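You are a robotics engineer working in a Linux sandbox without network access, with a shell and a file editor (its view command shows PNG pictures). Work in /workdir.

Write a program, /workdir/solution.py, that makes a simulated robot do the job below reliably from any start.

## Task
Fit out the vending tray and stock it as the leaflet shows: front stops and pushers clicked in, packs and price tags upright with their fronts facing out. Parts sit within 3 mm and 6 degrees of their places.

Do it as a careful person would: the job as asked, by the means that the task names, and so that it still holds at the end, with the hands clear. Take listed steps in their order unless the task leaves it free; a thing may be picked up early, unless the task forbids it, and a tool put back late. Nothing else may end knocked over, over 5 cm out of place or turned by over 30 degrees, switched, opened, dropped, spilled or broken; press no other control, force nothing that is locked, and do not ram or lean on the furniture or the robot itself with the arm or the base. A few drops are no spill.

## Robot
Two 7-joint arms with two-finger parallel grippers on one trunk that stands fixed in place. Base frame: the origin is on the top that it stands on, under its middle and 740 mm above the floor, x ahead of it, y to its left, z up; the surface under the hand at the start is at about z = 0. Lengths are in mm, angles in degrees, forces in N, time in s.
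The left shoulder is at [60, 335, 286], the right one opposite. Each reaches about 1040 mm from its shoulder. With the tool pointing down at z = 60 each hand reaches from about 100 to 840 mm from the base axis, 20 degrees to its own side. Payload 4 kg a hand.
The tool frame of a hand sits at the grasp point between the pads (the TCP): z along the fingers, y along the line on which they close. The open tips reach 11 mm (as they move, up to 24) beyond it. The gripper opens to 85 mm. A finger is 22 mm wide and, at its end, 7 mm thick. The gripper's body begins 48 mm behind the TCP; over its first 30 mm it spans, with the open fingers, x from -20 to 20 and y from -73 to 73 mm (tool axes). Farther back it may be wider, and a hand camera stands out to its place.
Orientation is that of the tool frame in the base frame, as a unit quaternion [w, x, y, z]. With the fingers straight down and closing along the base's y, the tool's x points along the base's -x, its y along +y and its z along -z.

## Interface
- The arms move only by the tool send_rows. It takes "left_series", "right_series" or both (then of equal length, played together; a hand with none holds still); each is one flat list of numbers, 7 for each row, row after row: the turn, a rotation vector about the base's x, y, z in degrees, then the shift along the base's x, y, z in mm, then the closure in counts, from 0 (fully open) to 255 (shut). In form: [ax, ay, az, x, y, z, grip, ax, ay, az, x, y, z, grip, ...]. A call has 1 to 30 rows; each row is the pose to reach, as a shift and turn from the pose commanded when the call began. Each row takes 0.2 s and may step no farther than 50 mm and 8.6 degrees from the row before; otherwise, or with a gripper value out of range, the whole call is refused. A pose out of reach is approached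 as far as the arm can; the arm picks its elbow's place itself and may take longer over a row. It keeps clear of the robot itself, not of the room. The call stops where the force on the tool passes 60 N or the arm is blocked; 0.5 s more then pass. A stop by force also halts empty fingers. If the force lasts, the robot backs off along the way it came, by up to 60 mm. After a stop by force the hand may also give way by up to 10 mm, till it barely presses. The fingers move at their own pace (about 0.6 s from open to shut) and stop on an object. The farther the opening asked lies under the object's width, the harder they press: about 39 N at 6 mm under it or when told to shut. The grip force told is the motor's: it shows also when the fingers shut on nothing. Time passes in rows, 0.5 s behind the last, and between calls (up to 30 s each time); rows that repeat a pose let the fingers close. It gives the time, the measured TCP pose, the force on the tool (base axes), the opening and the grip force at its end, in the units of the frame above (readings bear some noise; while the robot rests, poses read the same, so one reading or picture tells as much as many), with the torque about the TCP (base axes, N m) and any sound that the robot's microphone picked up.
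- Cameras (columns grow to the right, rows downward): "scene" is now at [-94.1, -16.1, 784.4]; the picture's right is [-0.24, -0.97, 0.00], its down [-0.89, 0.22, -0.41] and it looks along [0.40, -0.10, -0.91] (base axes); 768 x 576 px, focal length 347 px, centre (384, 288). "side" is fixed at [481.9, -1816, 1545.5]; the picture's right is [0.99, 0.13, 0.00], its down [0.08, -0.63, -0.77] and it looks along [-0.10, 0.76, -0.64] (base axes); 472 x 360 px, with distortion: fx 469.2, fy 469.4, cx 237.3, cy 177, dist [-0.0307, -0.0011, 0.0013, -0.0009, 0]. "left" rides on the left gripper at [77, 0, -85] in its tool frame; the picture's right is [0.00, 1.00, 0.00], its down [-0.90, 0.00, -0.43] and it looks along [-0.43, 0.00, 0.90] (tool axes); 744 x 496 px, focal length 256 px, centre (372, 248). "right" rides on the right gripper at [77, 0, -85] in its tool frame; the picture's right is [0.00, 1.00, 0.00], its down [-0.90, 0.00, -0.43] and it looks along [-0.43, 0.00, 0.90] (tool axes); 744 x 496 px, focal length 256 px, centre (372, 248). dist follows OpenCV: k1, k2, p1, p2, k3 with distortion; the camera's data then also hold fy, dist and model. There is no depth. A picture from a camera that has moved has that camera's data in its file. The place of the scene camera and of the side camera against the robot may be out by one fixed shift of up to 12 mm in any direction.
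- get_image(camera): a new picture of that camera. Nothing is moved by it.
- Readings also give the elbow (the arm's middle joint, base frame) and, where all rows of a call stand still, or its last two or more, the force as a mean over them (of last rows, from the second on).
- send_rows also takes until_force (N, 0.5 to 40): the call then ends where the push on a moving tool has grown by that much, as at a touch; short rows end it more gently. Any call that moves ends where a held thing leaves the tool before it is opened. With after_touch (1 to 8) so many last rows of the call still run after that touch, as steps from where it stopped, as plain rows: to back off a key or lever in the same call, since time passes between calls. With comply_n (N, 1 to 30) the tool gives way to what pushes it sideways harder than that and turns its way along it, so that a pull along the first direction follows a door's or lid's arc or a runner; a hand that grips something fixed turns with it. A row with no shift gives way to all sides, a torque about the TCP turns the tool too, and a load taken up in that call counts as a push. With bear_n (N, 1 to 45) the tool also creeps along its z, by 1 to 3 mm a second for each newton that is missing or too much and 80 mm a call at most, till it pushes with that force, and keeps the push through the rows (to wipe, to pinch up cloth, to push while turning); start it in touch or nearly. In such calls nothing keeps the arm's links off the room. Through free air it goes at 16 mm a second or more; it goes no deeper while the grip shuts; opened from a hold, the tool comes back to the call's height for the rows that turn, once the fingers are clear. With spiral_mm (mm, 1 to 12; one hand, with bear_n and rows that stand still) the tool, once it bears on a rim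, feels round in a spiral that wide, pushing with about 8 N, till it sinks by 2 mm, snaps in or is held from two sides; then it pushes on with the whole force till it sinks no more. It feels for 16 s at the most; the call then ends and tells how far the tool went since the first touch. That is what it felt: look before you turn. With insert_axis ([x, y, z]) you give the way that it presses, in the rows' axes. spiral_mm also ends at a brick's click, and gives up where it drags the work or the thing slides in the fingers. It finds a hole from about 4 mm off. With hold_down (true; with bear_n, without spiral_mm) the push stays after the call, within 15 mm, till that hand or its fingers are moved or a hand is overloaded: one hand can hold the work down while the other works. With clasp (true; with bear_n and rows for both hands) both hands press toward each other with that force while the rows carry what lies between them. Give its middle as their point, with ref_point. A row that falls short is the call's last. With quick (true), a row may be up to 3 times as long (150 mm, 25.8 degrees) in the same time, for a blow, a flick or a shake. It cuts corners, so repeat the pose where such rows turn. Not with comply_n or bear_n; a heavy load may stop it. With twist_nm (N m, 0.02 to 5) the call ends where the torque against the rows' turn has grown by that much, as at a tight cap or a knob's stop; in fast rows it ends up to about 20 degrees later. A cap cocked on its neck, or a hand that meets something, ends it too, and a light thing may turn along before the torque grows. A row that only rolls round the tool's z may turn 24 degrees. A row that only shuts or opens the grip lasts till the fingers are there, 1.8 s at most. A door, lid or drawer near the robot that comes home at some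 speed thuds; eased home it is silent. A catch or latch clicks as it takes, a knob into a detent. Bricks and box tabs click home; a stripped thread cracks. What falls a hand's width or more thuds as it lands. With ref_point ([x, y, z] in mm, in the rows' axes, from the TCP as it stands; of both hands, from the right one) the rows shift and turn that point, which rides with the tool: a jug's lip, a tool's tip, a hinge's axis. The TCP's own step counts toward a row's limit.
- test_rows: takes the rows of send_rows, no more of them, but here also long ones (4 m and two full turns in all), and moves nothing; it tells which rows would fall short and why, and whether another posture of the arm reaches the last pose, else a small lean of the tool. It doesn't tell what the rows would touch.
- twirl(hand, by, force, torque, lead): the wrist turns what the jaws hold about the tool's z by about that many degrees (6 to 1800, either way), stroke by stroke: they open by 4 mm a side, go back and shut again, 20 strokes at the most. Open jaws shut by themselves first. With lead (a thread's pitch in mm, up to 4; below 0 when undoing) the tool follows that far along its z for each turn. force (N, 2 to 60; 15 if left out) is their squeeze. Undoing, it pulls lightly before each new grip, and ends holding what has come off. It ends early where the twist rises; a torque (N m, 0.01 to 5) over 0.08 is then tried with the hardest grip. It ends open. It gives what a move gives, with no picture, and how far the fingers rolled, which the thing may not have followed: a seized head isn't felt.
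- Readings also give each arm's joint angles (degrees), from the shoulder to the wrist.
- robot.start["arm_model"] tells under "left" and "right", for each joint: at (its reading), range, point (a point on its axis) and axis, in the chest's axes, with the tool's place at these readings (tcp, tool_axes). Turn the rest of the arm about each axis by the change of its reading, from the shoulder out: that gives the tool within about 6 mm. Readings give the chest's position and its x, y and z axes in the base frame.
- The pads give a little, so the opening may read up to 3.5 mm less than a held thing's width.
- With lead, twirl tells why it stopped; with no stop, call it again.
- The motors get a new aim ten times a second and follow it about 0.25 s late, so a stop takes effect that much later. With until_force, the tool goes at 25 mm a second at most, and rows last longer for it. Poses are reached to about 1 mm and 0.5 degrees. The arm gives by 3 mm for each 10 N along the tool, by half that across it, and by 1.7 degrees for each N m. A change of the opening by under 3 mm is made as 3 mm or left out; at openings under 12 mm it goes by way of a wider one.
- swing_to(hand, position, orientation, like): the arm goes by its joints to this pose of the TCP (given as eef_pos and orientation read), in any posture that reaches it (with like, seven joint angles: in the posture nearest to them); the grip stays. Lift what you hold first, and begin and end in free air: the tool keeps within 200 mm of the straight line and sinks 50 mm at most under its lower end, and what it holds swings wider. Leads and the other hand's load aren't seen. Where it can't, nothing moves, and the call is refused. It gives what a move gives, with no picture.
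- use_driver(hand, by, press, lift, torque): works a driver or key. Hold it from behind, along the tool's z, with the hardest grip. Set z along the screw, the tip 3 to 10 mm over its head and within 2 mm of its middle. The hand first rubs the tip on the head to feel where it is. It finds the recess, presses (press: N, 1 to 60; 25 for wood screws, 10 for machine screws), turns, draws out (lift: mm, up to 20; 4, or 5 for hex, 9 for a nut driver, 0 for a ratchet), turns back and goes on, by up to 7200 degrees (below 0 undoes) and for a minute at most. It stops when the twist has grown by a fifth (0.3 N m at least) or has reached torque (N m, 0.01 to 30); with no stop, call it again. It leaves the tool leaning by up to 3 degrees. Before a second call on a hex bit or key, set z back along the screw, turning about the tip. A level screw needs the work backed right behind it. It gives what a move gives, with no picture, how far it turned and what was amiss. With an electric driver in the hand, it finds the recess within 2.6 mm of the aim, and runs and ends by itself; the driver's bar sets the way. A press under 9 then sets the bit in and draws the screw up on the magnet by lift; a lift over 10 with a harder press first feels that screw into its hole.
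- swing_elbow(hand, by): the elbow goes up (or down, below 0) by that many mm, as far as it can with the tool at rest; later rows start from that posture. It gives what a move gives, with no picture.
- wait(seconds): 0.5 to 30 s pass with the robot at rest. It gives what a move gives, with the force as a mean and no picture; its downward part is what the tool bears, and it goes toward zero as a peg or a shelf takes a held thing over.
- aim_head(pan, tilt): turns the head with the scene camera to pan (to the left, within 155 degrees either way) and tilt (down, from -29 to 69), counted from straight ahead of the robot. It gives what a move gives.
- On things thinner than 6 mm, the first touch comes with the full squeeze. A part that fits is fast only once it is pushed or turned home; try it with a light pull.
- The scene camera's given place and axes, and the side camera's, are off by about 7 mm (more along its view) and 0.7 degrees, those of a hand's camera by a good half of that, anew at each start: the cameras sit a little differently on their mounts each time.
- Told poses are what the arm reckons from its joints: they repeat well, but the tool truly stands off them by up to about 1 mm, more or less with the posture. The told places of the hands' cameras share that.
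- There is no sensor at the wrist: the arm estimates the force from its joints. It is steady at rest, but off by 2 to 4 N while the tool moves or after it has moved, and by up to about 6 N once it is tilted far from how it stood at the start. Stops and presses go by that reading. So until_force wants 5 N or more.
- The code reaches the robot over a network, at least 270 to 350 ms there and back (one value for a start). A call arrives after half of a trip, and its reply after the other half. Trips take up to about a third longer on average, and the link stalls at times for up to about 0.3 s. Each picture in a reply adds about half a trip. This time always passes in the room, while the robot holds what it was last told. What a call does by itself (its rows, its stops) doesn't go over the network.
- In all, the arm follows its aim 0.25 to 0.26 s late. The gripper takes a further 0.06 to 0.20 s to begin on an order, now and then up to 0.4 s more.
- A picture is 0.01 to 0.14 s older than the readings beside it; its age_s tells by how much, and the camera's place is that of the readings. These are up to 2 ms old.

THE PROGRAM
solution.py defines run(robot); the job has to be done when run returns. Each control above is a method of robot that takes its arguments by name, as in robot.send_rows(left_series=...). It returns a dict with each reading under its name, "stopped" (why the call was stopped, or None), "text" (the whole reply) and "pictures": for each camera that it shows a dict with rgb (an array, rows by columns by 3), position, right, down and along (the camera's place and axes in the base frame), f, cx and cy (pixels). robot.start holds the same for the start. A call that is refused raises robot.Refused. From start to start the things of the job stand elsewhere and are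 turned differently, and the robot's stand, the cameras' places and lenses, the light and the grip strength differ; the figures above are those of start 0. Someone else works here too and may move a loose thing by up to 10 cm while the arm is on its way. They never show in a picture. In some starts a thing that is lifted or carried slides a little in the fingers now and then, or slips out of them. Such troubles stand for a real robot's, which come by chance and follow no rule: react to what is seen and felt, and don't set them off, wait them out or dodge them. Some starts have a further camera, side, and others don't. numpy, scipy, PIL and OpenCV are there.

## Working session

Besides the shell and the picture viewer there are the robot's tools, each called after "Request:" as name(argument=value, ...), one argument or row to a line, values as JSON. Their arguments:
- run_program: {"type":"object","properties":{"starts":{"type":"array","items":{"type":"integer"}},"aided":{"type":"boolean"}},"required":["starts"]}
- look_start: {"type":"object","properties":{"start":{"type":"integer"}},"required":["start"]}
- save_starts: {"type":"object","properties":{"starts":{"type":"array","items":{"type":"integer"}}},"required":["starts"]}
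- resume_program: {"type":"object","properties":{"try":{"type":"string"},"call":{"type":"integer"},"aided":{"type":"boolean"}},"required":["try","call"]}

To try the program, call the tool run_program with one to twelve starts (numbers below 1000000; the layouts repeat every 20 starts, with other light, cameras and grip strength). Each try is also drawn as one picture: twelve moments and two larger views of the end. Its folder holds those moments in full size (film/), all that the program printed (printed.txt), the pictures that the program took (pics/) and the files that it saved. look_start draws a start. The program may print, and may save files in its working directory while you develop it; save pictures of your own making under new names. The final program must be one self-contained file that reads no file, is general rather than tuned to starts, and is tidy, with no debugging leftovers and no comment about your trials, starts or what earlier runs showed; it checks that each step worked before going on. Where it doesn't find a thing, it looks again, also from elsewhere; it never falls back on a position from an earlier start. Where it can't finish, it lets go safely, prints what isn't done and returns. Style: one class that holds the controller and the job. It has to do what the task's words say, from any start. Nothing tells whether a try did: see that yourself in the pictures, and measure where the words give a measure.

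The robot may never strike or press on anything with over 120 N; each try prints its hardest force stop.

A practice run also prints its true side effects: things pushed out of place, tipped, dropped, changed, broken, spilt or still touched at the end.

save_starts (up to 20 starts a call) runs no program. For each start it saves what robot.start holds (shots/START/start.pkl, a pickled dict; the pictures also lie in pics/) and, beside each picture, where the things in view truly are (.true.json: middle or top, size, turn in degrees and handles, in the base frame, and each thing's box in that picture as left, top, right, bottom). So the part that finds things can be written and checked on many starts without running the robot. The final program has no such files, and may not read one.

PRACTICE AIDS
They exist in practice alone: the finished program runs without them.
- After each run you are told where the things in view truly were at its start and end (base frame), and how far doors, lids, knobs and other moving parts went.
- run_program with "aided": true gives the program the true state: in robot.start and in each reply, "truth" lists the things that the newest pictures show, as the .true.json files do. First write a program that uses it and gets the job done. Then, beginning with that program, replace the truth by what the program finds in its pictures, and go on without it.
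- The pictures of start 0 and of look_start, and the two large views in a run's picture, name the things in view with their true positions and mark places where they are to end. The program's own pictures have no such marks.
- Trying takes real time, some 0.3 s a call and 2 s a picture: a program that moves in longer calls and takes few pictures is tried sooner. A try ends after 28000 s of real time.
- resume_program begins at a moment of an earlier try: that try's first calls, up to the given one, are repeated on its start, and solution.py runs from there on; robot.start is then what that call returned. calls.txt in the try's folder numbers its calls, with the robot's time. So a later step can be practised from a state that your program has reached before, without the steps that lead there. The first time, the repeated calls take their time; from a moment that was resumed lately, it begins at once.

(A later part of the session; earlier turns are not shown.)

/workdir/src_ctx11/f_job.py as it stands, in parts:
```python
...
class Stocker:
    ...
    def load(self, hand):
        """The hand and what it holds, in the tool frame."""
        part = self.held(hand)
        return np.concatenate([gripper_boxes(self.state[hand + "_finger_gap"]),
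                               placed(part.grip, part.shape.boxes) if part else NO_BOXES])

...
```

Request:
run_program(
  starts=[140,141,144,145,149,151,155,156,158,162,167,170],
)

```text
start 140: the program ran to its end; ended at 1555 s after 680 calls; force stops 0; side effects: none; picture: runs/022_start140/film.png
truly, at the start (base frame, mm): lane divider middle [342.0, 252.0, 2.0], turned 88.0 degrees; lane divider middle [348.0, 177.0, 24.0], turned -90.0 degrees; lane divider middle [348.0, 143.0, 24.0], turned -90.0 degrees; lane divider middle [360.0, 73.0, 6.0], turned 128.0 degrees; price tag middle [413.0, -175.0, 20.0], turned -90.0 degrees; small battery pack middle [164.0, -353.0, 37.0], turned -111.0 degrees; small battery pack middle [138.0, -277.0, 37.0], turned -56.0 degrees; price tag middle [413.0, -25.0, 20.0], turned -90.0 degrees; wall charger pack middle [435.0, -387.0, 53.0], turned -58.0 degrees; price tag middle [413.0, -100.0, 20.0], turned -90.0 degrees; data cable pack middle [424.0, -280.0, 37.0], turned -96.0 degrees; data cable pack middle [310.0, -362.0, 37.0], turned -131.0 degrees; front stop middle [162.0, 125.0, 3.0], turned 72.0 degrees; lane pusher middle [278.0, 308.0, 25.0], turned -86.0 degrees; front stop middle [207.0, 211.0, 15.0], turned -65.0 degrees; lane pusher middle [395.0, 295.0, 25.0], turned -119.0 degrees
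truly, at the end (base frame, mm): lane divider middle [277.0, -1.0, 32.0], turned 90.0 degrees; lane divider middle [278.0, -200.0, 32.0], turned 90.0 degrees; lane divider middle [277.0, -140.0, 32.0], turned -90.0 degrees; lane divider middle [277.0, -61.0, 32.0], turned -90.0 degrees; price tag middle [185.0, -30.0, 28.0], turned -90.0 degrees; small battery pack middle [236.0, -30.0, 49.0], turned -90.0 degrees; small battery pack middle [263.0, -30.0, 49.0], turned -90.0 degrees; price tag middle [186.0, -101.0, 28.0], turned -90.0 degrees; wall charger pack middle [250.0, -100.0, 65.0], turned -90.0 degrees; price tag middle [185.0, -170.0, 28.0], turned -90.0 degrees; data cable pack middle [263.0, -171.0, 49.0], turned -91.0 degrees; data cable pack middle [237.0, -170.0, 49.0], turned -90.0 degrees; front stop middle [214.0, -100.0, 27.0], turned -90.0 degrees; lane pusher middle [291.0, -100.0, 37.0], turned -90.0 degrees; front stop middle [214.0, -30.0, 27.0], turned -90.0 degrees; lane pusher middle [291.0, -30.0, 37.0], turned -90.0 degrees
white divider at x -8, y 100: the pusher left the hand
blue front stop at x -72, y -70: a front stop is not where it was
orange pusher at x 6, y 0: the fingers closed to 0.0 mm on a pusher 4 mm wide
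orange pusher at x 6, y -70: the fingers closed to 30.5 mm on a pusher 40 mm wide
The tray is fitted out and stocked.

start 141: the program ran to its end; ended at 973 s after 470 calls; force stops 0; side effects: none; picture: runs/022_start141/film.png
truly, at the start (base frame, mm): lane divider middle [395.0, 319.0, 24.0], turned -80.0 degrees; lane divider middle [398.0, 277.0, 24.0], turned -90.0 degrees; lane divider middle [397.0, 242.0, 24.0], turned -90.0 degrees; lane divider middle [408.0, 181.0, 20.0], turned -97.0 degrees; price tag middle [463.0, -75.0, 20.0], turned -90.0 degrees; small battery pack middle [286.0, -227.0, 37.0], turned 103.0 degrees; small battery pack middle [181.0, -234.0, 37.0], turned -127.0 degrees; price tag middle [463.0, 75.0, 20.0], turned -90.0 degrees; wall charger pack middle [503.0, -381.0, 53.0], turned 72.0 degrees; price tag middle [463.0, 0.0, 20.0], turned -90.0 degrees; data cable pack middle [375.0, -210.0, 37.0], turned -121.0 degrees; data cable pack middle [438.0, -198.0, 37.0], turned -66.0 degrees; front stop middle [155.0, 184.0, 15.0], turned -62.0 degrees; lane pusher middle [372.0, 377.0, 25.0], turned -64.0 degrees; front stop middle [282.0, 230.0, 15.0], turned -101.0 degrees; lane pusher middle [526.0, 346.0, 25.0], turned -118.0 degrees
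truly, at the end (base frame, mm): lane divider middle [327.0, 100.0, 32.0], turned -90.0 degrees; lane divider middle [328.0, 40.0, 32.0], turned -90.0 degrees; lane divider middle [328.0, -40.0, 32.0], turned -90.0 degrees; lane divider middle [328.0, -100.0, 32.0], turned 90.0 degrees; price tag middle [235.0, 69.0, 28.0], turned -90.0 degrees; small battery pack middle [314.0, 70.0, 49.0], turned -90.0 degrees; small battery pack middle [286.0, 70.0, 49.0], turned -90.0 degrees; price tag middle [235.0, -1.0, 28.0], turned -90.0 degrees; wall charger pack middle [300.0, 0.0, 65.0], turned -90.0 degrees; price tag middle [235.0, -70.0, 28.0], turned -90.0 degrees; data cable pack middle [313.0, -70.0, 49.0], turned -90.0 degrees; data cable pack middle [286.0, -70.0, 49.0], turned -90.0 degrees; front stop middle [264.0, 0.0, 27.0], turned -90.0 degrees; lane pusher middle [341.0, 0.0, 37.0], turned -90.0 degrees; front stop middle [264.0, 70.0, 27.0], turned -90.0 degrees; lane pusher middle [341.0, 70.0, 37.0], turned -90.0 degrees
The tray is fitted out and stocked.

start 144: the program ran to its end; ended at 1044 s after 516 calls; force stops 0; side effects: none; picture: runs/022_start144/film.png
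truly, at the start (base frame, mm): lane divider middle [357.0, 346.0, 20.0], turned -95.0 degrees; lane divider middle [342.0, 277.0, 24.0], turned -90.0 degrees; lane divider middle [348.0, 243.0, 24.0], turned -90.0 degrees; lane divider middle [348.0, 209.0, 24.0], turned -90.0 degrees; price tag middle [413.0, -75.0, 20.0], turned -90.0 degrees; small battery pack middle [162.0, -224.0, 37.0], turned -94.0 degrees; small battery pack middle [237.0, -289.0, 37.0], turned -79.0 degrees; price tag middle [413.0, 75.0, 20.0], turned -90.0 degrees; wall charger pack middle [332.0, -396.0, 53.0], turned -78.0 degrees; price tag middle [413.0, 0.0, 20.0], turned -90.0 degrees; data cable pack middle [404.0, -190.0, 37.0], turned -77.0 degrees; data cable pack middle [411.0, -273.0, 37.0], turned -126.0 degrees; front stop middle [208.0, 211.0, 3.0], turned -87.0 degrees; lane pusher middle [296.0, 432.0, 25.0], turned -103.0 degrees; front stop middle [177.0, 332.0, 3.0], turned -121.0 degrees; lane pusher middle [512.0, 299.0, 25.0], turned -105.0 degrees
truly, at the end (base frame, mm): lane divider middle [277.0, 40.0, 32.0], turned 90.0 degrees; lane divider middle [278.0, 100.0, 32.0], turned -90.0 degrees; lane divider middle [277.0, -40.0, 32.0], turned -90.0 degrees; lane divider middle [277.0, -101.0, 32.0], turned -90.0 degrees; price tag middle [185.0, 70.0, 28.0], turned -90.0 degrees; small battery pack middle [237.0, 70.0, 49.0], turned -90.0 degrees; small battery pack middle [264.0, 71.0, 49.0], turned -90.0 degrees; price tag middle [185.0, 0.0, 28.0], turned -90.0 degrees; wall charger pack middle [250.0, 0.0, 65.0], turned -90.0 degrees; price tag middle [184.0, -70.0, 28.0], turned -90.0 degrees; data cable pack middle [265.0, -71.0, 49.0], turned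 -90.0 degrees; data cable pack middle [236.0, -69.0, 49.0], turned -90.0 degrees; front stop middle [213.0, 0.0, 27.0], turned -90.0 degrees; lane pusher middle [291.0, 0.0, 37.0], turned -90.0 degrees; front stop middle [213.0, -70.0, 27.0], turned -90.0 degrees; lane pusher middle [291.0, 70.0, 37.0], turned -90.0 degrees
The tray is fitted out and stocked.

start 145: the program ran to its end; ended at 1043 s after 501 calls; force stops 0; side effects: none; picture: runs/022_start145/film.png
truly, at the start (base frame, mm): lane divider middle [422.0, 299.0, 20.0], turned -88.0 degrees; lane divider middle [398.0, 227.0, 24.0], turned -90.0 degrees; lane divider middle [398.0, 193.0, 24.0], turned -90.0 degrees; lane divider middle [384.0, 127.0, 20.0], turned -93.0 degrees; price tag middle [463.0, -125.0, 20.0], turned -90.0 degrees; small battery pack middle [150.0, -241.0, 37.0], turned 155.0 degrees; small battery pack middle [241.0, -318.0, 37.0], turned -27.0 degrees; price tag middle [463.0, 25.0, 20.0], turned -90.0 degrees; wall charger pack middle [434.0, -444.0, 53.0], turned -112.0 degrees; price tag middle [463.0, -50.0, 20.0], turned -90.0 degrees; data cable pack middle [302.0, -294.0, 37.0], turned 99.0 degrees; data cable pack middle [424.0, -342.0, 37.0], turned -108.0 degrees; front stop middle [120.0, 105.0, 3.0], turned -173.0 degrees; lane pusher middle [370.0, 377.0, 25.0], turned -104.0 degrees; front stop middle [192.0, 205.0, 15.0], turned -121.0 degrees; lane pusher middle [455.0, 352.0, 25.0], turned -105.0 degrees
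truly, at the end (base frame, mm): lane divider middle [327.0, 50.0, 32.0], turned -90.0 degrees; lane divider middle [328.0, -9.0, 32.0], turned -90.0 degrees; lane divider middle [327.0, -89.0, 32.0], turned -90.0 degrees; lane divider middle [327.0, -149.0, 32.0], turned 90.0 degrees; price tag middle [235.0, 20.0, 28.0], turned -90.0 degrees; small battery pack middle [285.0, 20.0, 49.0], turned -90.0 degrees; small battery pack middle [313.0, 20.0, 49.0], turned -90.0 degrees; price tag middle [235.0, -50.0, 28.0], turned -90.0 degrees; wall charger pack middle [300.0, -49.0, 65.0], turned -90.0 degrees; price tag middle [235.0, -120.0, 28.0], turned -90.0 degrees; data cable pack middle [313.0, -119.0, 49.0], turned -90.0 degrees; data cable pack middle [286.0, -119.0, 49.0], turned -90.0 degrees; front stop middle [264.0, -120.0, 27.0], turned -90.0 degrees; lane pusher middle [341.0, -50.0, 37.0], turned -90.0 degrees; front stop middle [263.0, 20.0, 27.0], turned -89.0 degrees; lane pusher middle [341.0, 20.0, 37.0], turned -90.0 degrees
The tray is fitted out and stocked.

start 149: the program ran to its end; ended at 1064 s after 496 calls; force stops 0; side effects: none; picture: runs/022_start149/film.png
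truly, at the start (base frame, mm): lane divider middle [406.0, 289.0, 20.0], turned -92.0 degrees; lane divider middle [398.0, 227.0, 24.0], turned -90.0 degrees; lane divider middle [398.0, 193.0, 24.0], turned -90.0 degrees; lane divider middle [385.0, 129.0, 20.0], turned -90.0 degrees; price tag middle [463.0, -125.0, 20.0], turned -90.0 degrees; small battery pack middle [161.0, -207.0, 37.0], turned -127.0 degrees; small battery pack middle [167.0, -316.0, 37.0], turned -73.0 degrees; price tag middle [463.0, 25.0, 20.0], turned -90.0 degrees; wall charger pack middle [398.0, -437.0, 53.0], turned -112.0 degrees; price tag middle [463.0, -50.0, 20.0], turned -90.0 degrees; data cable pack middle [435.0, -262.0, 37.0], turned 117.0 degrees; data cable pack middle [334.0, -304.0, 37.0], turned -55.0 degrees; front stop middle [234.0, 183.0, 15.0], turned -80.0 degrees; lane pusher middle [380.0, 331.0, 25.0], turned -94.0 degrees; front stop middle [212.0, 256.0, 15.0], turned -68.0 degrees; lane pusher middle [473.0, 373.0, 25.0], turned -108.0 degrees
truly, at the end (base frame, mm): lane divider middle [327.0, 50.0, 32.0], turned 89.0 degrees; lane divider middle [327.0, -10.0, 32.0], turned 89.0 degrees; lane divider middle [326.0, -90.0, 32.0], turned 90.0 degrees; lane divider middle [326.0, -150.0, 32.0], turned 89.0 degrees; price tag middle [235.0, 20.0, 28.0], turned -91.0 degrees; small battery pack middle [314.0, 19.0, 49.0], turned -91.0 degrees; small battery pack middle [286.0, 20.0, 49.0], turned -90.0 degrees; price tag middle [234.0, -50.0, 28.0], turned -91.0 degrees; wall charger pack middle [299.0, -50.0, 65.0], turned -91.0 degrees; price tag middle [234.0, -119.0, 28.0], turned -91.0 degrees; data cable pack middle [284.0, -121.0, 49.0],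 turned -91.0 degrees; data cable pack middle [313.0, -121.0, 49.0], turned -91.0 degrees; front stop middle [263.0, 20.0, 27.0], turned -91.0 degrees; lane pusher middle [340.0, -50.0, 37.0], turned -91.0 degrees; front stop middle [263.0, -50.0, 27.0], turned -91.0 degrees; lane pusher middle [341.0, 20.0, 37.0], turned -91.0 degrees
The tray is fitted out and stocked.

start 151: the program ran to its end; ended at 963 s after 481 calls; force stops 0; side effects: none; picture: runs/022_start151/film.png
truly, at the start (base frame, mm): lane divider middle [422.0, 300.0, 20.0], turned -90.0 degrees; lane divider middle [398.0, 227.0, 24.0], turned -90.0 degrees; lane divider middle [398.0, 193.0, 24.0], turned -90.0 degrees; lane divider middle [398.0, 159.0, 24.0], turned -90.0 degrees; price tag middle [463.0, -125.0, 20.0], turned -90.0 degrees; small battery pack middle [260.0, -267.0, 37.0], turned -133.0 degrees; small battery pack middle [145.0, -347.0, 37.0], turned -101.0 degrees; price tag middle [463.0, 25.0, 20.0], turned -90.0 degrees; wall charger pack middle [442.0, -368.0, 53.0], turned -95.0 degrees; price tag middle [463.0, -50.0, 20.0], turned -90.0 degrees; data cable pack middle [456.0, -238.0, 37.0], turned 143.0 degrees; data cable pack middle [249.0, -355.0, 37.0], turned -91.0 degrees; front stop middle [244.0, 159.0, 3.0], turned 25.0 degrees; lane pusher middle [375.0, 349.0, 25.0], turned -101.0 degrees; front stop middle [142.0, 228.0, 15.0], turned -119.0 degrees; lane pusher middle [503.0, 361.0, 25.0], turned -91.0 degrees
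truly, at the end (base frame, mm): lane divider middle [328.0, 49.0, 32.0], turned 90.0 degrees; lane divider middle [327.0, -10.0, 32.0], turned -90.0 degrees; lane divider middle [327.0, -90.0, 32.0], turned -90.0 degrees; lane divider middle [327.0, -150.0, 32.0], turned -90.0 degrees; price tag middle [235.0, 20.0, 28.0], turned -90.0 degrees; small battery pack middle [313.0, 19.0, 49.0], turned -90.0 degrees; small battery pack middle [286.0, 19.0, 49.0], turned -90.0 degrees; price tag middle [235.0, -50.0, 28.0], turned -90.0 degrees; wall charger pack middle [299.0, -50.0, 65.0], turned -90.0 degrees; price tag middle [235.0, -120.0, 28.0], turned -90.0 degrees; data cable pack middle [314.0, -120.0, 49.0], turned -90.0 degrees; data cable pack middle [286.0, -121.0, 49.0], turned -90.0 degrees; front stop middle [263.0, -120.0, 27.0], turned -90.0 degrees; lane pusher middle [341.0, -51.0, 37.0], turned -90.0 degrees; front stop middle [263.0, -50.0, 27.0], turned -90.0 degrees; lane pusher middle [341.0, 19.0, 37.0], turned -90.0 degrees
The tray is fitted out and stocked.

start 155: the program ran to its end; ended at 1232 s after 581 calls; force stops 0; side effects: none; picture: runs/022_start155/film.png
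truly, at the start (base frame, mm): lane divider middle [407.0, 234.0, 20.0], turned -93.0 degrees; lane divider middle [398.0, 177.0, 24.0], turned -90.0 degrees; lane divider middle [409.0, 82.0, 20.0], turned -89.0 degrees; lane divider middle [398.0, 109.0, 24.0], turned -90.0 degrees; price tag middle [463.0, -175.0, 20.0], turned -90.0 degrees; small battery pack middle [240.0, -305.0, 37.0], turned -83.0 degrees; small battery pack middle [149.0, -323.0, 37.0], turned -85.0 degrees; price tag middle [463.0, -25.0, 20.0], turned -90.0 degrees; wall charger pack middle [527.0, -423.0, 53.0], turned -105.0 degrees; price tag middle [463.0, -100.0, 20.0], turned -90.0 degrees; data cable pack middle [408.0, -314.0, 37.0], turned 165.0 degrees; data cable pack middle [312.0, -303.0, 37.0], turned -81.0 degrees; front stop middle [143.0, -35.0, 3.0], turned -111.0 degrees; lane pusher middle [485.0, 281.0, 25.0], turned -58.0 degrees; front stop middle [153.0, 194.0, 15.0], turned -115.0 degrees; lane pusher middle [559.0, 251.0, 25.0], turned -83.0 degrees
truly, at the end (base frame, mm): lane divider middle [327.0, -201.0, 32.0], turned 90.0 degrees; lane divider middle [328.0, -141.0, 32.0], turned 90.0 degrees; lane divider middle [327.0, -61.0, 32.0], turned 90.0 degrees; lane divider middle [328.0, -1.0, 32.0], turned -90.0 degrees; price tag middle [235.0, -31.0, 28.0], turned -90.0 degrees; small battery pack middle [314.0, -31.0, 49.0], turned -90.0 degrees; small battery pack middle [286.0, -31.0, 49.0], turned -90.0 degrees; price tag middle [236.0, -101.0, 28.0], turned -90.0 degrees; wall charger pack middle [300.0, -100.0, 65.0], turned -90.0 degrees; price tag middle [235.0, -170.0, 28.0], turned -90.0 degrees; data cable pack middle [313.0, -171.0,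 49.0], turned -90.0 degrees; data cable pack middle [286.0, -171.0, 49.0], turned -90.0 degrees; front stop middle [264.0, -171.0, 27.0], turned -90.0 degrees; lane pusher middle [341.0, -31.0, 37.0], turned -90.0 degrees; front stop middle [264.0, -101.0, 27.0], turned -90.0 degrees; lane pusher middle [341.0, -101.0, 37.0], turned -90.0 degrees
white divider at x -8, y 40: the divider left the hand
red price tag at x -100, y 0: the price tag left the hand
The tray is fitted out and stocked.

start 156: the program ran to its end; ended at 1020 s after 509 calls; force stops 0; side effects: none; picture: runs/022_start156/film.png
truly, at the start (base frame, mm): lane divider middle [383.0, 384.0, 20.0], turned -86.0 degrees; lane divider middle [398.0, 327.0, 24.0], turned -90.0 degrees; lane divider middle [398.0, 293.0, 24.0], turned -90.0 degrees; lane divider middle [398.0, 259.0, 24.0], turned -90.0 degrees; price tag middle [463.0, -25.0, 20.0], turned -90.0 degrees; small battery pack middle [160.0, -154.0, 37.0], turned -82.0 degrees; small battery pack middle [266.0, -208.0, 37.0], turned -100.0 degrees; price tag middle [463.0, 125.0, 20.0], turned -90.0 degrees; wall charger pack middle [408.0, -314.0, 53.0], turned 68.0 degrees; price tag middle [463.0, 50.0, 20.0], turned -90.0 degrees; data cable pack middle [435.0, -188.0, 37.0], turned -83.0 degrees; data cable pack middle [266.0, -276.0, 37.0], turned 154.0 degrees; front stop middle [196.0, 259.0, 15.0], turned -98.0 degrees; lane pusher middle [380.0, 486.0, 25.0], turned -91.0 degrees; front stop middle [248.0, 358.0, 15.0], turned -74.0 degrees; lane pusher middle [435.0, 437.0, 25.0], turned -73.0 degrees
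truly, at the end (base frame, mm): lane divider middle [327.0, 150.0, 32.0], turned -90.0 degrees; lane divider middle [327.0, 90.0, 32.0], turned -90.0 degrees; lane divider middle [327.0, 10.0, 32.0], turned -90.0 degrees; lane divider middle [328.0, -50.0, 32.0], turned 90.0 degrees; price tag middle [235.0, 120.0, 28.0], turned -90.0 degrees; small battery pack middle [314.0, 120.0, 49.0], turned -90.0 degrees; small battery pack middle [287.0, 120.0, 49.0], turned -90.0 degrees; price tag middle [235.0, 50.0, 28.0], turned -90.0 degrees; wall charger pack middle [300.0, 51.0, 65.0], turned -90.0 degrees; price tag middle [236.0, -19.0, 28.0], turned -90.0 degrees; data cable pack middle [315.0, -20.0, 49.0], turned -90.0 degrees; data cable pack middle [285.0, -20.0, 49.0], turned -90.0 degrees; front stop middle [264.0, 50.0, 27.0], turned -90.0 degrees; lane pusher middle [341.0, 120.0, 37.0], turned -90.0 degrees; front stop middle [264.0, -20.0, 27.0], turned -90.0 degrees; lane pusher middle [341.0, 50.0, 37.0], turned -90.0 degrees
The tray is fitted out and stocked.

start 158: the program ran to its end; ended at 984 s after 492 calls; force stops 0; side effects: none; picture: runs/022_start158/film.png
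truly, at the start (base frame, mm): lane divider middle [395.0, 291.0, 20.0], turned -92.0 degrees; lane divider middle [398.0, 227.0, 24.0], turned -90.0 degrees; lane divider middle [398.0, 193.0, 24.0], turned -90.0 degrees; lane divider middle [421.0, 120.0, 5.0], turned -131.0 degrees; price tag middle [463.0, -125.0, 20.0], turned -90.0 degrees; small battery pack middle [272.0, -280.0, 37.0], turned 62.0 degrees; small battery pack middle [152.0, -253.0, 37.0], turned -104.0 degrees; price tag middle [463.0, 25.0, 20.0], turned -90.0 degrees; wall charger pack middle [453.0, -415.0, 53.0], turned -83.0 degrees; price tag middle [463.0, -50.0, 20.0], turned -90.0 degrees; data cable pack middle [445.0, -271.0, 37.0], turned -120.0 degrees; data cable pack middle [363.0, -285.0, 37.0], turned -105.0 degrees; front stop middle [266.0, 157.0, 3.0], turned -178.0 degrees; lane pusher middle [365.0, 375.0, 25.0], turned -110.0 degrees; front stop middle [224.0, 276.0, 15.0], turned -130.0 degrees; lane pusher middle [509.0, 314.0, 25.0], turned -100.0 degrees
truly, at the end (base frame, mm): lane divider middle [327.0, -11.0, 32.0], turned 90.0 degrees; lane divider middle [328.0, -91.0, 32.0], turned -90.0 degrees; lane divider middle [327.0, -151.0, 32.0], turned 90.0 degrees; lane divider middle [327.0, 50.0, 32.0], turned -90.0 degrees; price tag middle [235.0, 20.0, 28.0], turned -90.0 degrees; small battery pack middle [314.0, 19.0, 49.0], turned -91.0 degrees; small battery pack middle [286.0, 20.0, 49.0], turned -90.0 degrees; price tag middle [236.0, -50.0, 28.0], turned -90.0 degrees; wall charger pack middle [301.0, -51.0, 65.0], turned -90.0 degrees; price tag middle [235.0, -121.0, 28.0], turned -90.0 degrees; data cable pack middle [286.0, -121.0, 49.0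], turned -90.0 degrees; data cable pack middle [314.0, -121.0, 49.0], turned -90.0 degrees; front stop middle [264.0, -121.0, 27.0], turned -90.0 degrees; lane pusher middle [341.0, -51.0, 37.0], turned -90.0 degrees; front stop middle [264.0, 19.0, 27.0], turned -90.0 degrees; lane pusher middle [341.0, 19.0, 37.0], turned -90.0 degrees
The tray is fitted out and stocked.

start 162: the program ran to its end; ended at 1157 s after 535 calls; force stops 0; side effects: none; picture: runs/022_start162/film.png
truly, at the start (base frame, mm): lane divider middle [398.0, 211.0, 24.0], turned -90.0 degrees; lane divider middle [398.0, 177.0, 24.0], turned -90.0 degrees; lane divider middle [398.0, 143.0, 24.0], turned -90.0 degrees; lane divider middle [412.0, 69.0, 5.0], turned -90.0 degrees; price tag middle [463.0, -175.0, 20.0], turned -90.0 degrees; small battery pack middle [156.0, -217.0, 37.0], turned -53.0 degrees; small battery pack middle [197.0, -388.0, 37.0], turned -52.0 degrees; price tag middle [463.0, -25.0, 20.0], turned -90.0 degrees; wall charger pack middle [403.0, -480.0, 53.0], turned -79.0 degrees; price tag middle [463.0, -100.0, 20.0], turned -90.0 degrees; data cable pack middle [471.0, -294.0, 37.0], turned -149.0 degrees; data cable pack middle [390.0, -391.0, 37.0], turned 126.0 degrees; front stop middle [165.0, -2.0, 3.0], turned 11.0 degrees; lane pusher middle [344.0, 324.0, 25.0], turned -115.0 degrees; front stop middle [159.0, 74.0, 15.0], turned -78.0 degrees; lane pusher middle [500.0, 252.0, 25.0], turned -108.0 degrees
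truly, at the end (base frame, mm): lane divider middle [327.0, -200.0, 32.0], turned -90.0 degrees; lane divider middle [328.0, -60.0, 32.0], turned -90.0 degrees; lane divider middle [327.0, -140.0, 32.0], turned -90.0 degrees; lane divider middle [326.0, 0.0, 32.0], turned -90.0 degrees; price tag middle [234.0, -30.0, 28.0], turned -90.0 degrees; small battery pack middle [313.0, -30.0, 49.0], turned -89.0 degrees; small battery pack middle [286.0, -30.0, 49.0], turned -90.0 degrees; price tag middle [235.0, -100.0, 28.0], turned -89.0 degrees; wall charger pack middle [300.0, -100.0, 65.0], turned -90.0 degrees; price tag middle [235.0, -170.0, 28.0], turned -90.0 degrees; data cable pack middle [313.0, -170.0, 49.0], turned -90.0 degrees; data cable pack middle [287.0, -171.0, 49.0], turned -90.0 degrees; front stop middle [263.0, -170.0, 27.0], turned -90.0 degrees; lane pusher middle [341.0, -100.0, 37.0], turned -90.0 degrees; front stop middle [263.0, -30.0, 27.0], turned -90.0 degrees; lane pusher middle [341.0, -30.0, 37.0], turned -89.0 degrees
white divider at x -8, y -40: a divider is not where it was
white divider at x -8, y -40: a divider is not where it was
The tray is fitted out and stocked.

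start 167: the program ran to its end; ended at 1047 s after 487 calls; force stops 0; side effects: none; picture: runs/022_start167/film.png
truly, at the start (base frame, mm): lane divider middle [410.0, 249.0, 2.0], turned 73.0 degrees; lane divider middle [398.0, 177.0, 24.0], turned -90.0 degrees; lane divider middle [398.0, 143.0, 24.0], turned -90.0 degrees; lane divider middle [398.0, 109.0, 24.0], turned -90.0 degrees; price tag middle [463.0, -175.0, 20.0], turned -90.0 degrees; small battery pack middle [236.0, -325.0, 37.0], turned -79.0 degrees; small battery pack middle [290.0, -349.0, 37.0], turned -110.0 degrees; price tag middle [463.0, -25.0, 20.0], turned -90.0 degrees; wall charger pack middle [351.0, -503.0, 53.0], turned -96.0 degrees; price tag middle [463.0, -100.0, 20.0], turned -90.0 degrees; data cable pack middle [388.0, -330.0, 37.0], turned -84.0 degrees; data cable pack middle [455.0, -322.0, 37.0], turned -117.0 degrees; front stop middle [171.0, 67.0, 3.0], turned -109.0 degrees; lane pusher middle [238.0, 320.0, 25.0], turned -70.0 degrees; front stop middle [262.0, 203.0, 15.0], turned -74.0 degrees; lane pusher middle [572.0, 175.0, 25.0], turned -114.0 degrees
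truly, at the end (base frame, mm): lane divider middle [328.0, 0.0, 32.0], turned 90.0 degrees; lane divider middle [327.0, -200.0, 32.0], turned 90.0 degrees; lane divider middle [328.0, -60.0, 32.0], turned 90.0 degrees; lane divider middle [327.0, -140.0, 32.0], turned 90.0 degrees; price tag middle [235.0, -30.0, 28.0], turned -90.0 degrees; small battery pack middle [314.0, -30.0, 49.0], turned -91.0 degrees; small battery pack middle [286.0, -30.0, 49.0], turned -90.0 degrees; price tag middle [235.0, -99.0, 28.0], turned -90.0 degrees; wall charger pack middle [301.0, -100.0, 65.0], turned -90.0 degrees; price tag middle [235.0, -170.0, 28.0], turned -90.0 degrees; data cable pack middle [314.0, -170.0, 49.0], turned -90.0 degrees; data cable pack middle [285.0, -170.0, 49.0], turned -90.0 degrees; front stop middle [263.0, -170.0, 27.0], turned -90.0 degrees; lane pusher middle [341.0, -100.0, 37.0], turned -90.0 degrees; front stop middle [264.0, -30.0, 27.0], turned -90.0 degrees; front stop middle [263.0, -100.0, 27.0], turned -90.0 degrees
The tray is fitted out and stocked.

start 170: the program ran to its end; ended at 1041 s after 492 calls; force stops 0; side effects: none; picture: runs/022_start170/film.png
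truly, at the start (base frame, mm): lane divider middle [348.0, 261.0, 24.0], turned -90.0 degrees; lane divider middle [348.0, 227.0, 24.0], turned -90.0 degrees; lane divider middle [348.0, 193.0, 24.0], turned -90.0 degrees; lane divider middle [348.0, 159.0, 24.0], turned -90.0 degrees; price tag middle [413.0, -125.0, 20.0], turned -90.0 degrees; small battery pack middle [108.0, -128.0, 37.0], turned -66.0 degrees; small battery pack middle [173.0, -340.0, 37.0], turned -77.0 degrees; price tag middle [413.0, 25.0, 20.0], turned -90.0 degrees; wall charger pack middle [403.0, -391.0, 53.0], turned -102.0 degrees; price tag middle [413.0, -50.0, 20.0], turned -90.0 degrees; data cable pack middle [276.0, -254.0, 37.0], turned -91.0 degrees; data cable pack middle [386.0, -309.0, 37.0], turned -68.0 degrees; front stop middle [251.0, 121.0, 4.0], turned -39.0 degrees; lane pusher middle [429.0, 345.0, 25.0], turned -79.0 degrees; front stop middle [178.0, 277.0, 15.0], turned -60.0 degrees; lane pusher middle [498.0, 270.0, 25.0], turned -96.0 degrees
truly, at the end (base frame, mm): lane divider middle [277.0, 50.0, 32.0], turned 90.0 degrees; lane divider middle [278.0, -11.0, 32.0], turned 90.0 degrees; lane divider middle [277.0, -91.0, 32.0], turned -90.0 degrees; lane divider middle [278.0, -151.0, 32.0], turned 90.0 degrees; price tag middle [185.0, 19.0, 28.0], turned -90.0 degrees; small battery pack middle [263.0, 20.0, 49.0], turned -90.0 degrees; small battery pack middle [236.0, 19.0, 49.0], turned -90.0 degrees; price tag middle [185.0, -50.0, 28.0], turned -90.0 degrees; wall charger pack middle [250.0, -50.0, 65.0], turned -90.0 degrees; price tag middle [185.0, -120.0, 28.0], turned -90.0 degrees; data cable pack middle [264.0, -120.0, 49.0], turned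 -90.0 degrees; data cable pack middle [236.0, -120.0, 49.0], turned -90.0 degrees; front stop middle [213.0, -120.0, 27.0], turned -90.0 degrees; lane pusher middle [291.0, -50.0, 37.0], turned -90.0 degrees; front stop middle [213.0, -50.0, 27.0], turned -90.0 degrees; lane pusher middle [291.0, 20.0, 37.0], turned -90.0 degrees
The tray is fitted out and stocked.
```

```bash
cd /workdir && ls runs/022_start140 runs/022_start140/film && ls runs/022_start140/pics | tail -8 && tail -5 runs/022_start140/calls.txt | cut -c1-250; python3 -c "
from PIL import Image
print(Image.open('runs/022_start140/film.png').size)"
```

```text
runs/022_start140:
calls.txt
film
film.png
pics
printed.txt
solution.py

runs/022_start140/film:
00_0s.png
01_35s.png
02_88s.png
03_158s.png
04_265s.png
05_380s.png
06_552s.png
07_765s.png
08_950s.png
09_1111s.png
10_1367s.png
11_1555s.png
720_right.json
720_right.png
728_right.json
728_right.png
731_right.json
731_right.png
734_right.json
734_right.png
676 1539.1 s test_rows
677 1544.6 s send_rows
678 1545.0 s get_image
679 1548.4 s test_rows
680 1554.5 s send_rows
(1280, 1000)
```

View /workdir/runs/022_start140/film.png

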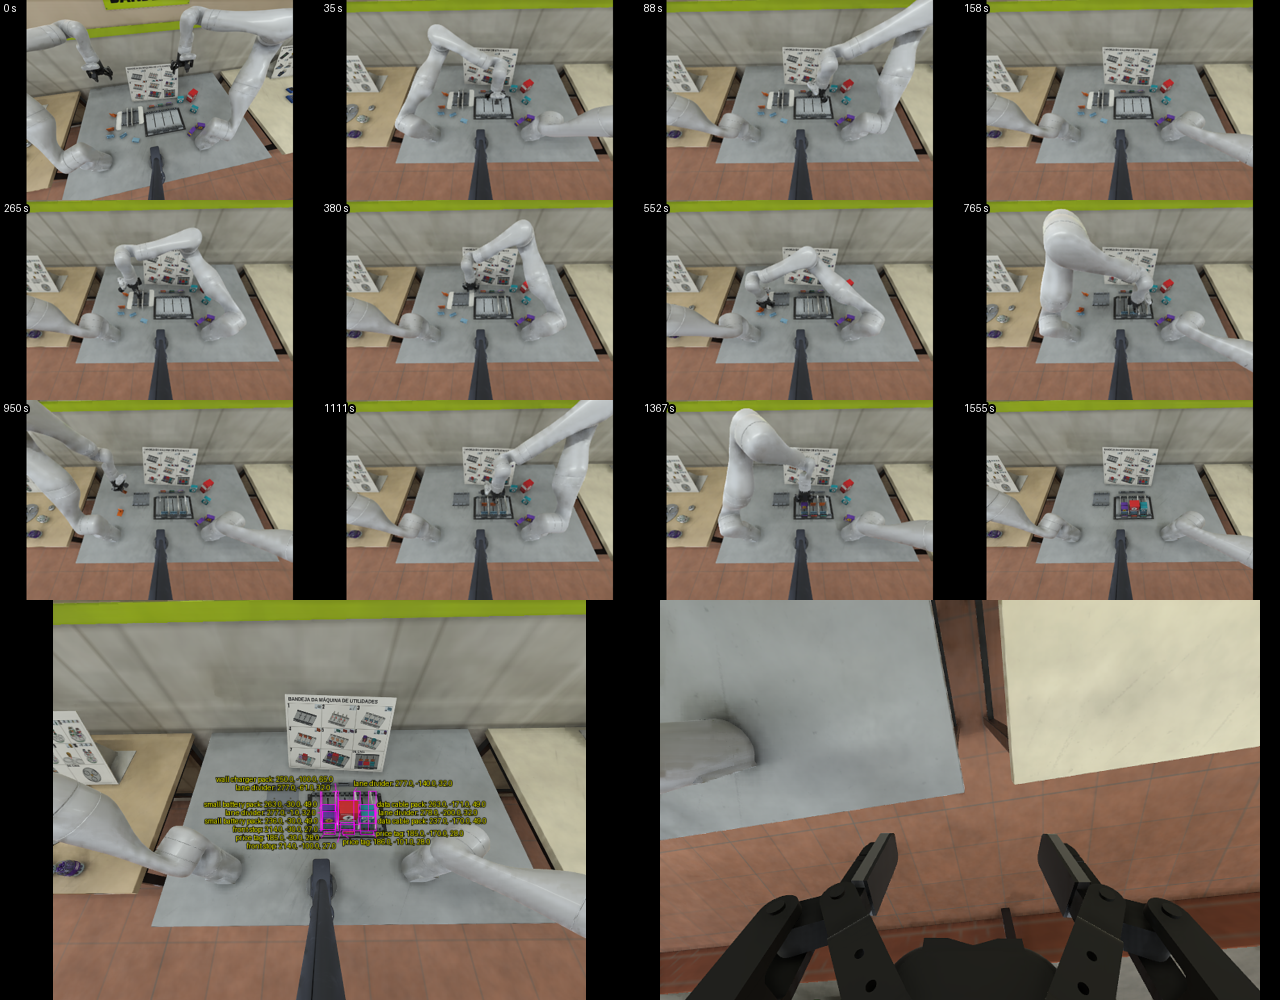

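```bash
cd /workdir && cat > ends.py <<'E'
import sys,glob,json,numpy as np,cv2
run=sys.argv[1]; T=eval(sys.argv[2])
tiles=[]
for s,(x,y) in T.items():
    fs=sorted(glob.glob(f'runs/{run}_start{s}/pics/*.png'),key=lambda f:int(f.split('/')[-1].split('_')[0]))
    row=[]
    for f in fs[-2:]:
        j=json.load(open(f[:-4]+'.json')); im=cv2.imread(f)
        P=np.array([[x+a,y+b,c] for a in(-112,50) for b in(-115,115) for c in(10,75)],float)-j['position']
        u=j['cx']+j['f']*(P@j['right'])/(P@j['along']); v=j['cy']+j['f']*(P@j['down'])/(P@j['along'])
        c=((u.min()+u.max())/2,(v.min()+v.max())/2); w=int(max(np.ptp(u),np.ptp(v)))
        t=cv2.resize(cv2.getRectSubPix(im,(w,w),c),(320,320),interpolation=cv2.INTER_CUBIC)
        cv2.putText(t,str(s),(4,18),0,0.6,(0,255,255),2); row.append(t)
    tiles.append(np.hstack(row))
while len(tiles)%3: tiles.append(tiles[0]*0)
cv2.imwrite(f'pics/ends_{run}.png',np.vstack([np.hstack(tiles[i:i+3]) for i in range(0,len(tiles),3)]))
E
python3 ends.py 022 "{140:(285,-100),141:(335,0),144:(285,0),145:(335,-50),149:(335,-50),151:(335,-50),155:(335,-100),156:(335,50),158:(335,-50),162:(335,-100),167:(335,-100),170:(285,-50)}"
```

```text
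(no output)
```

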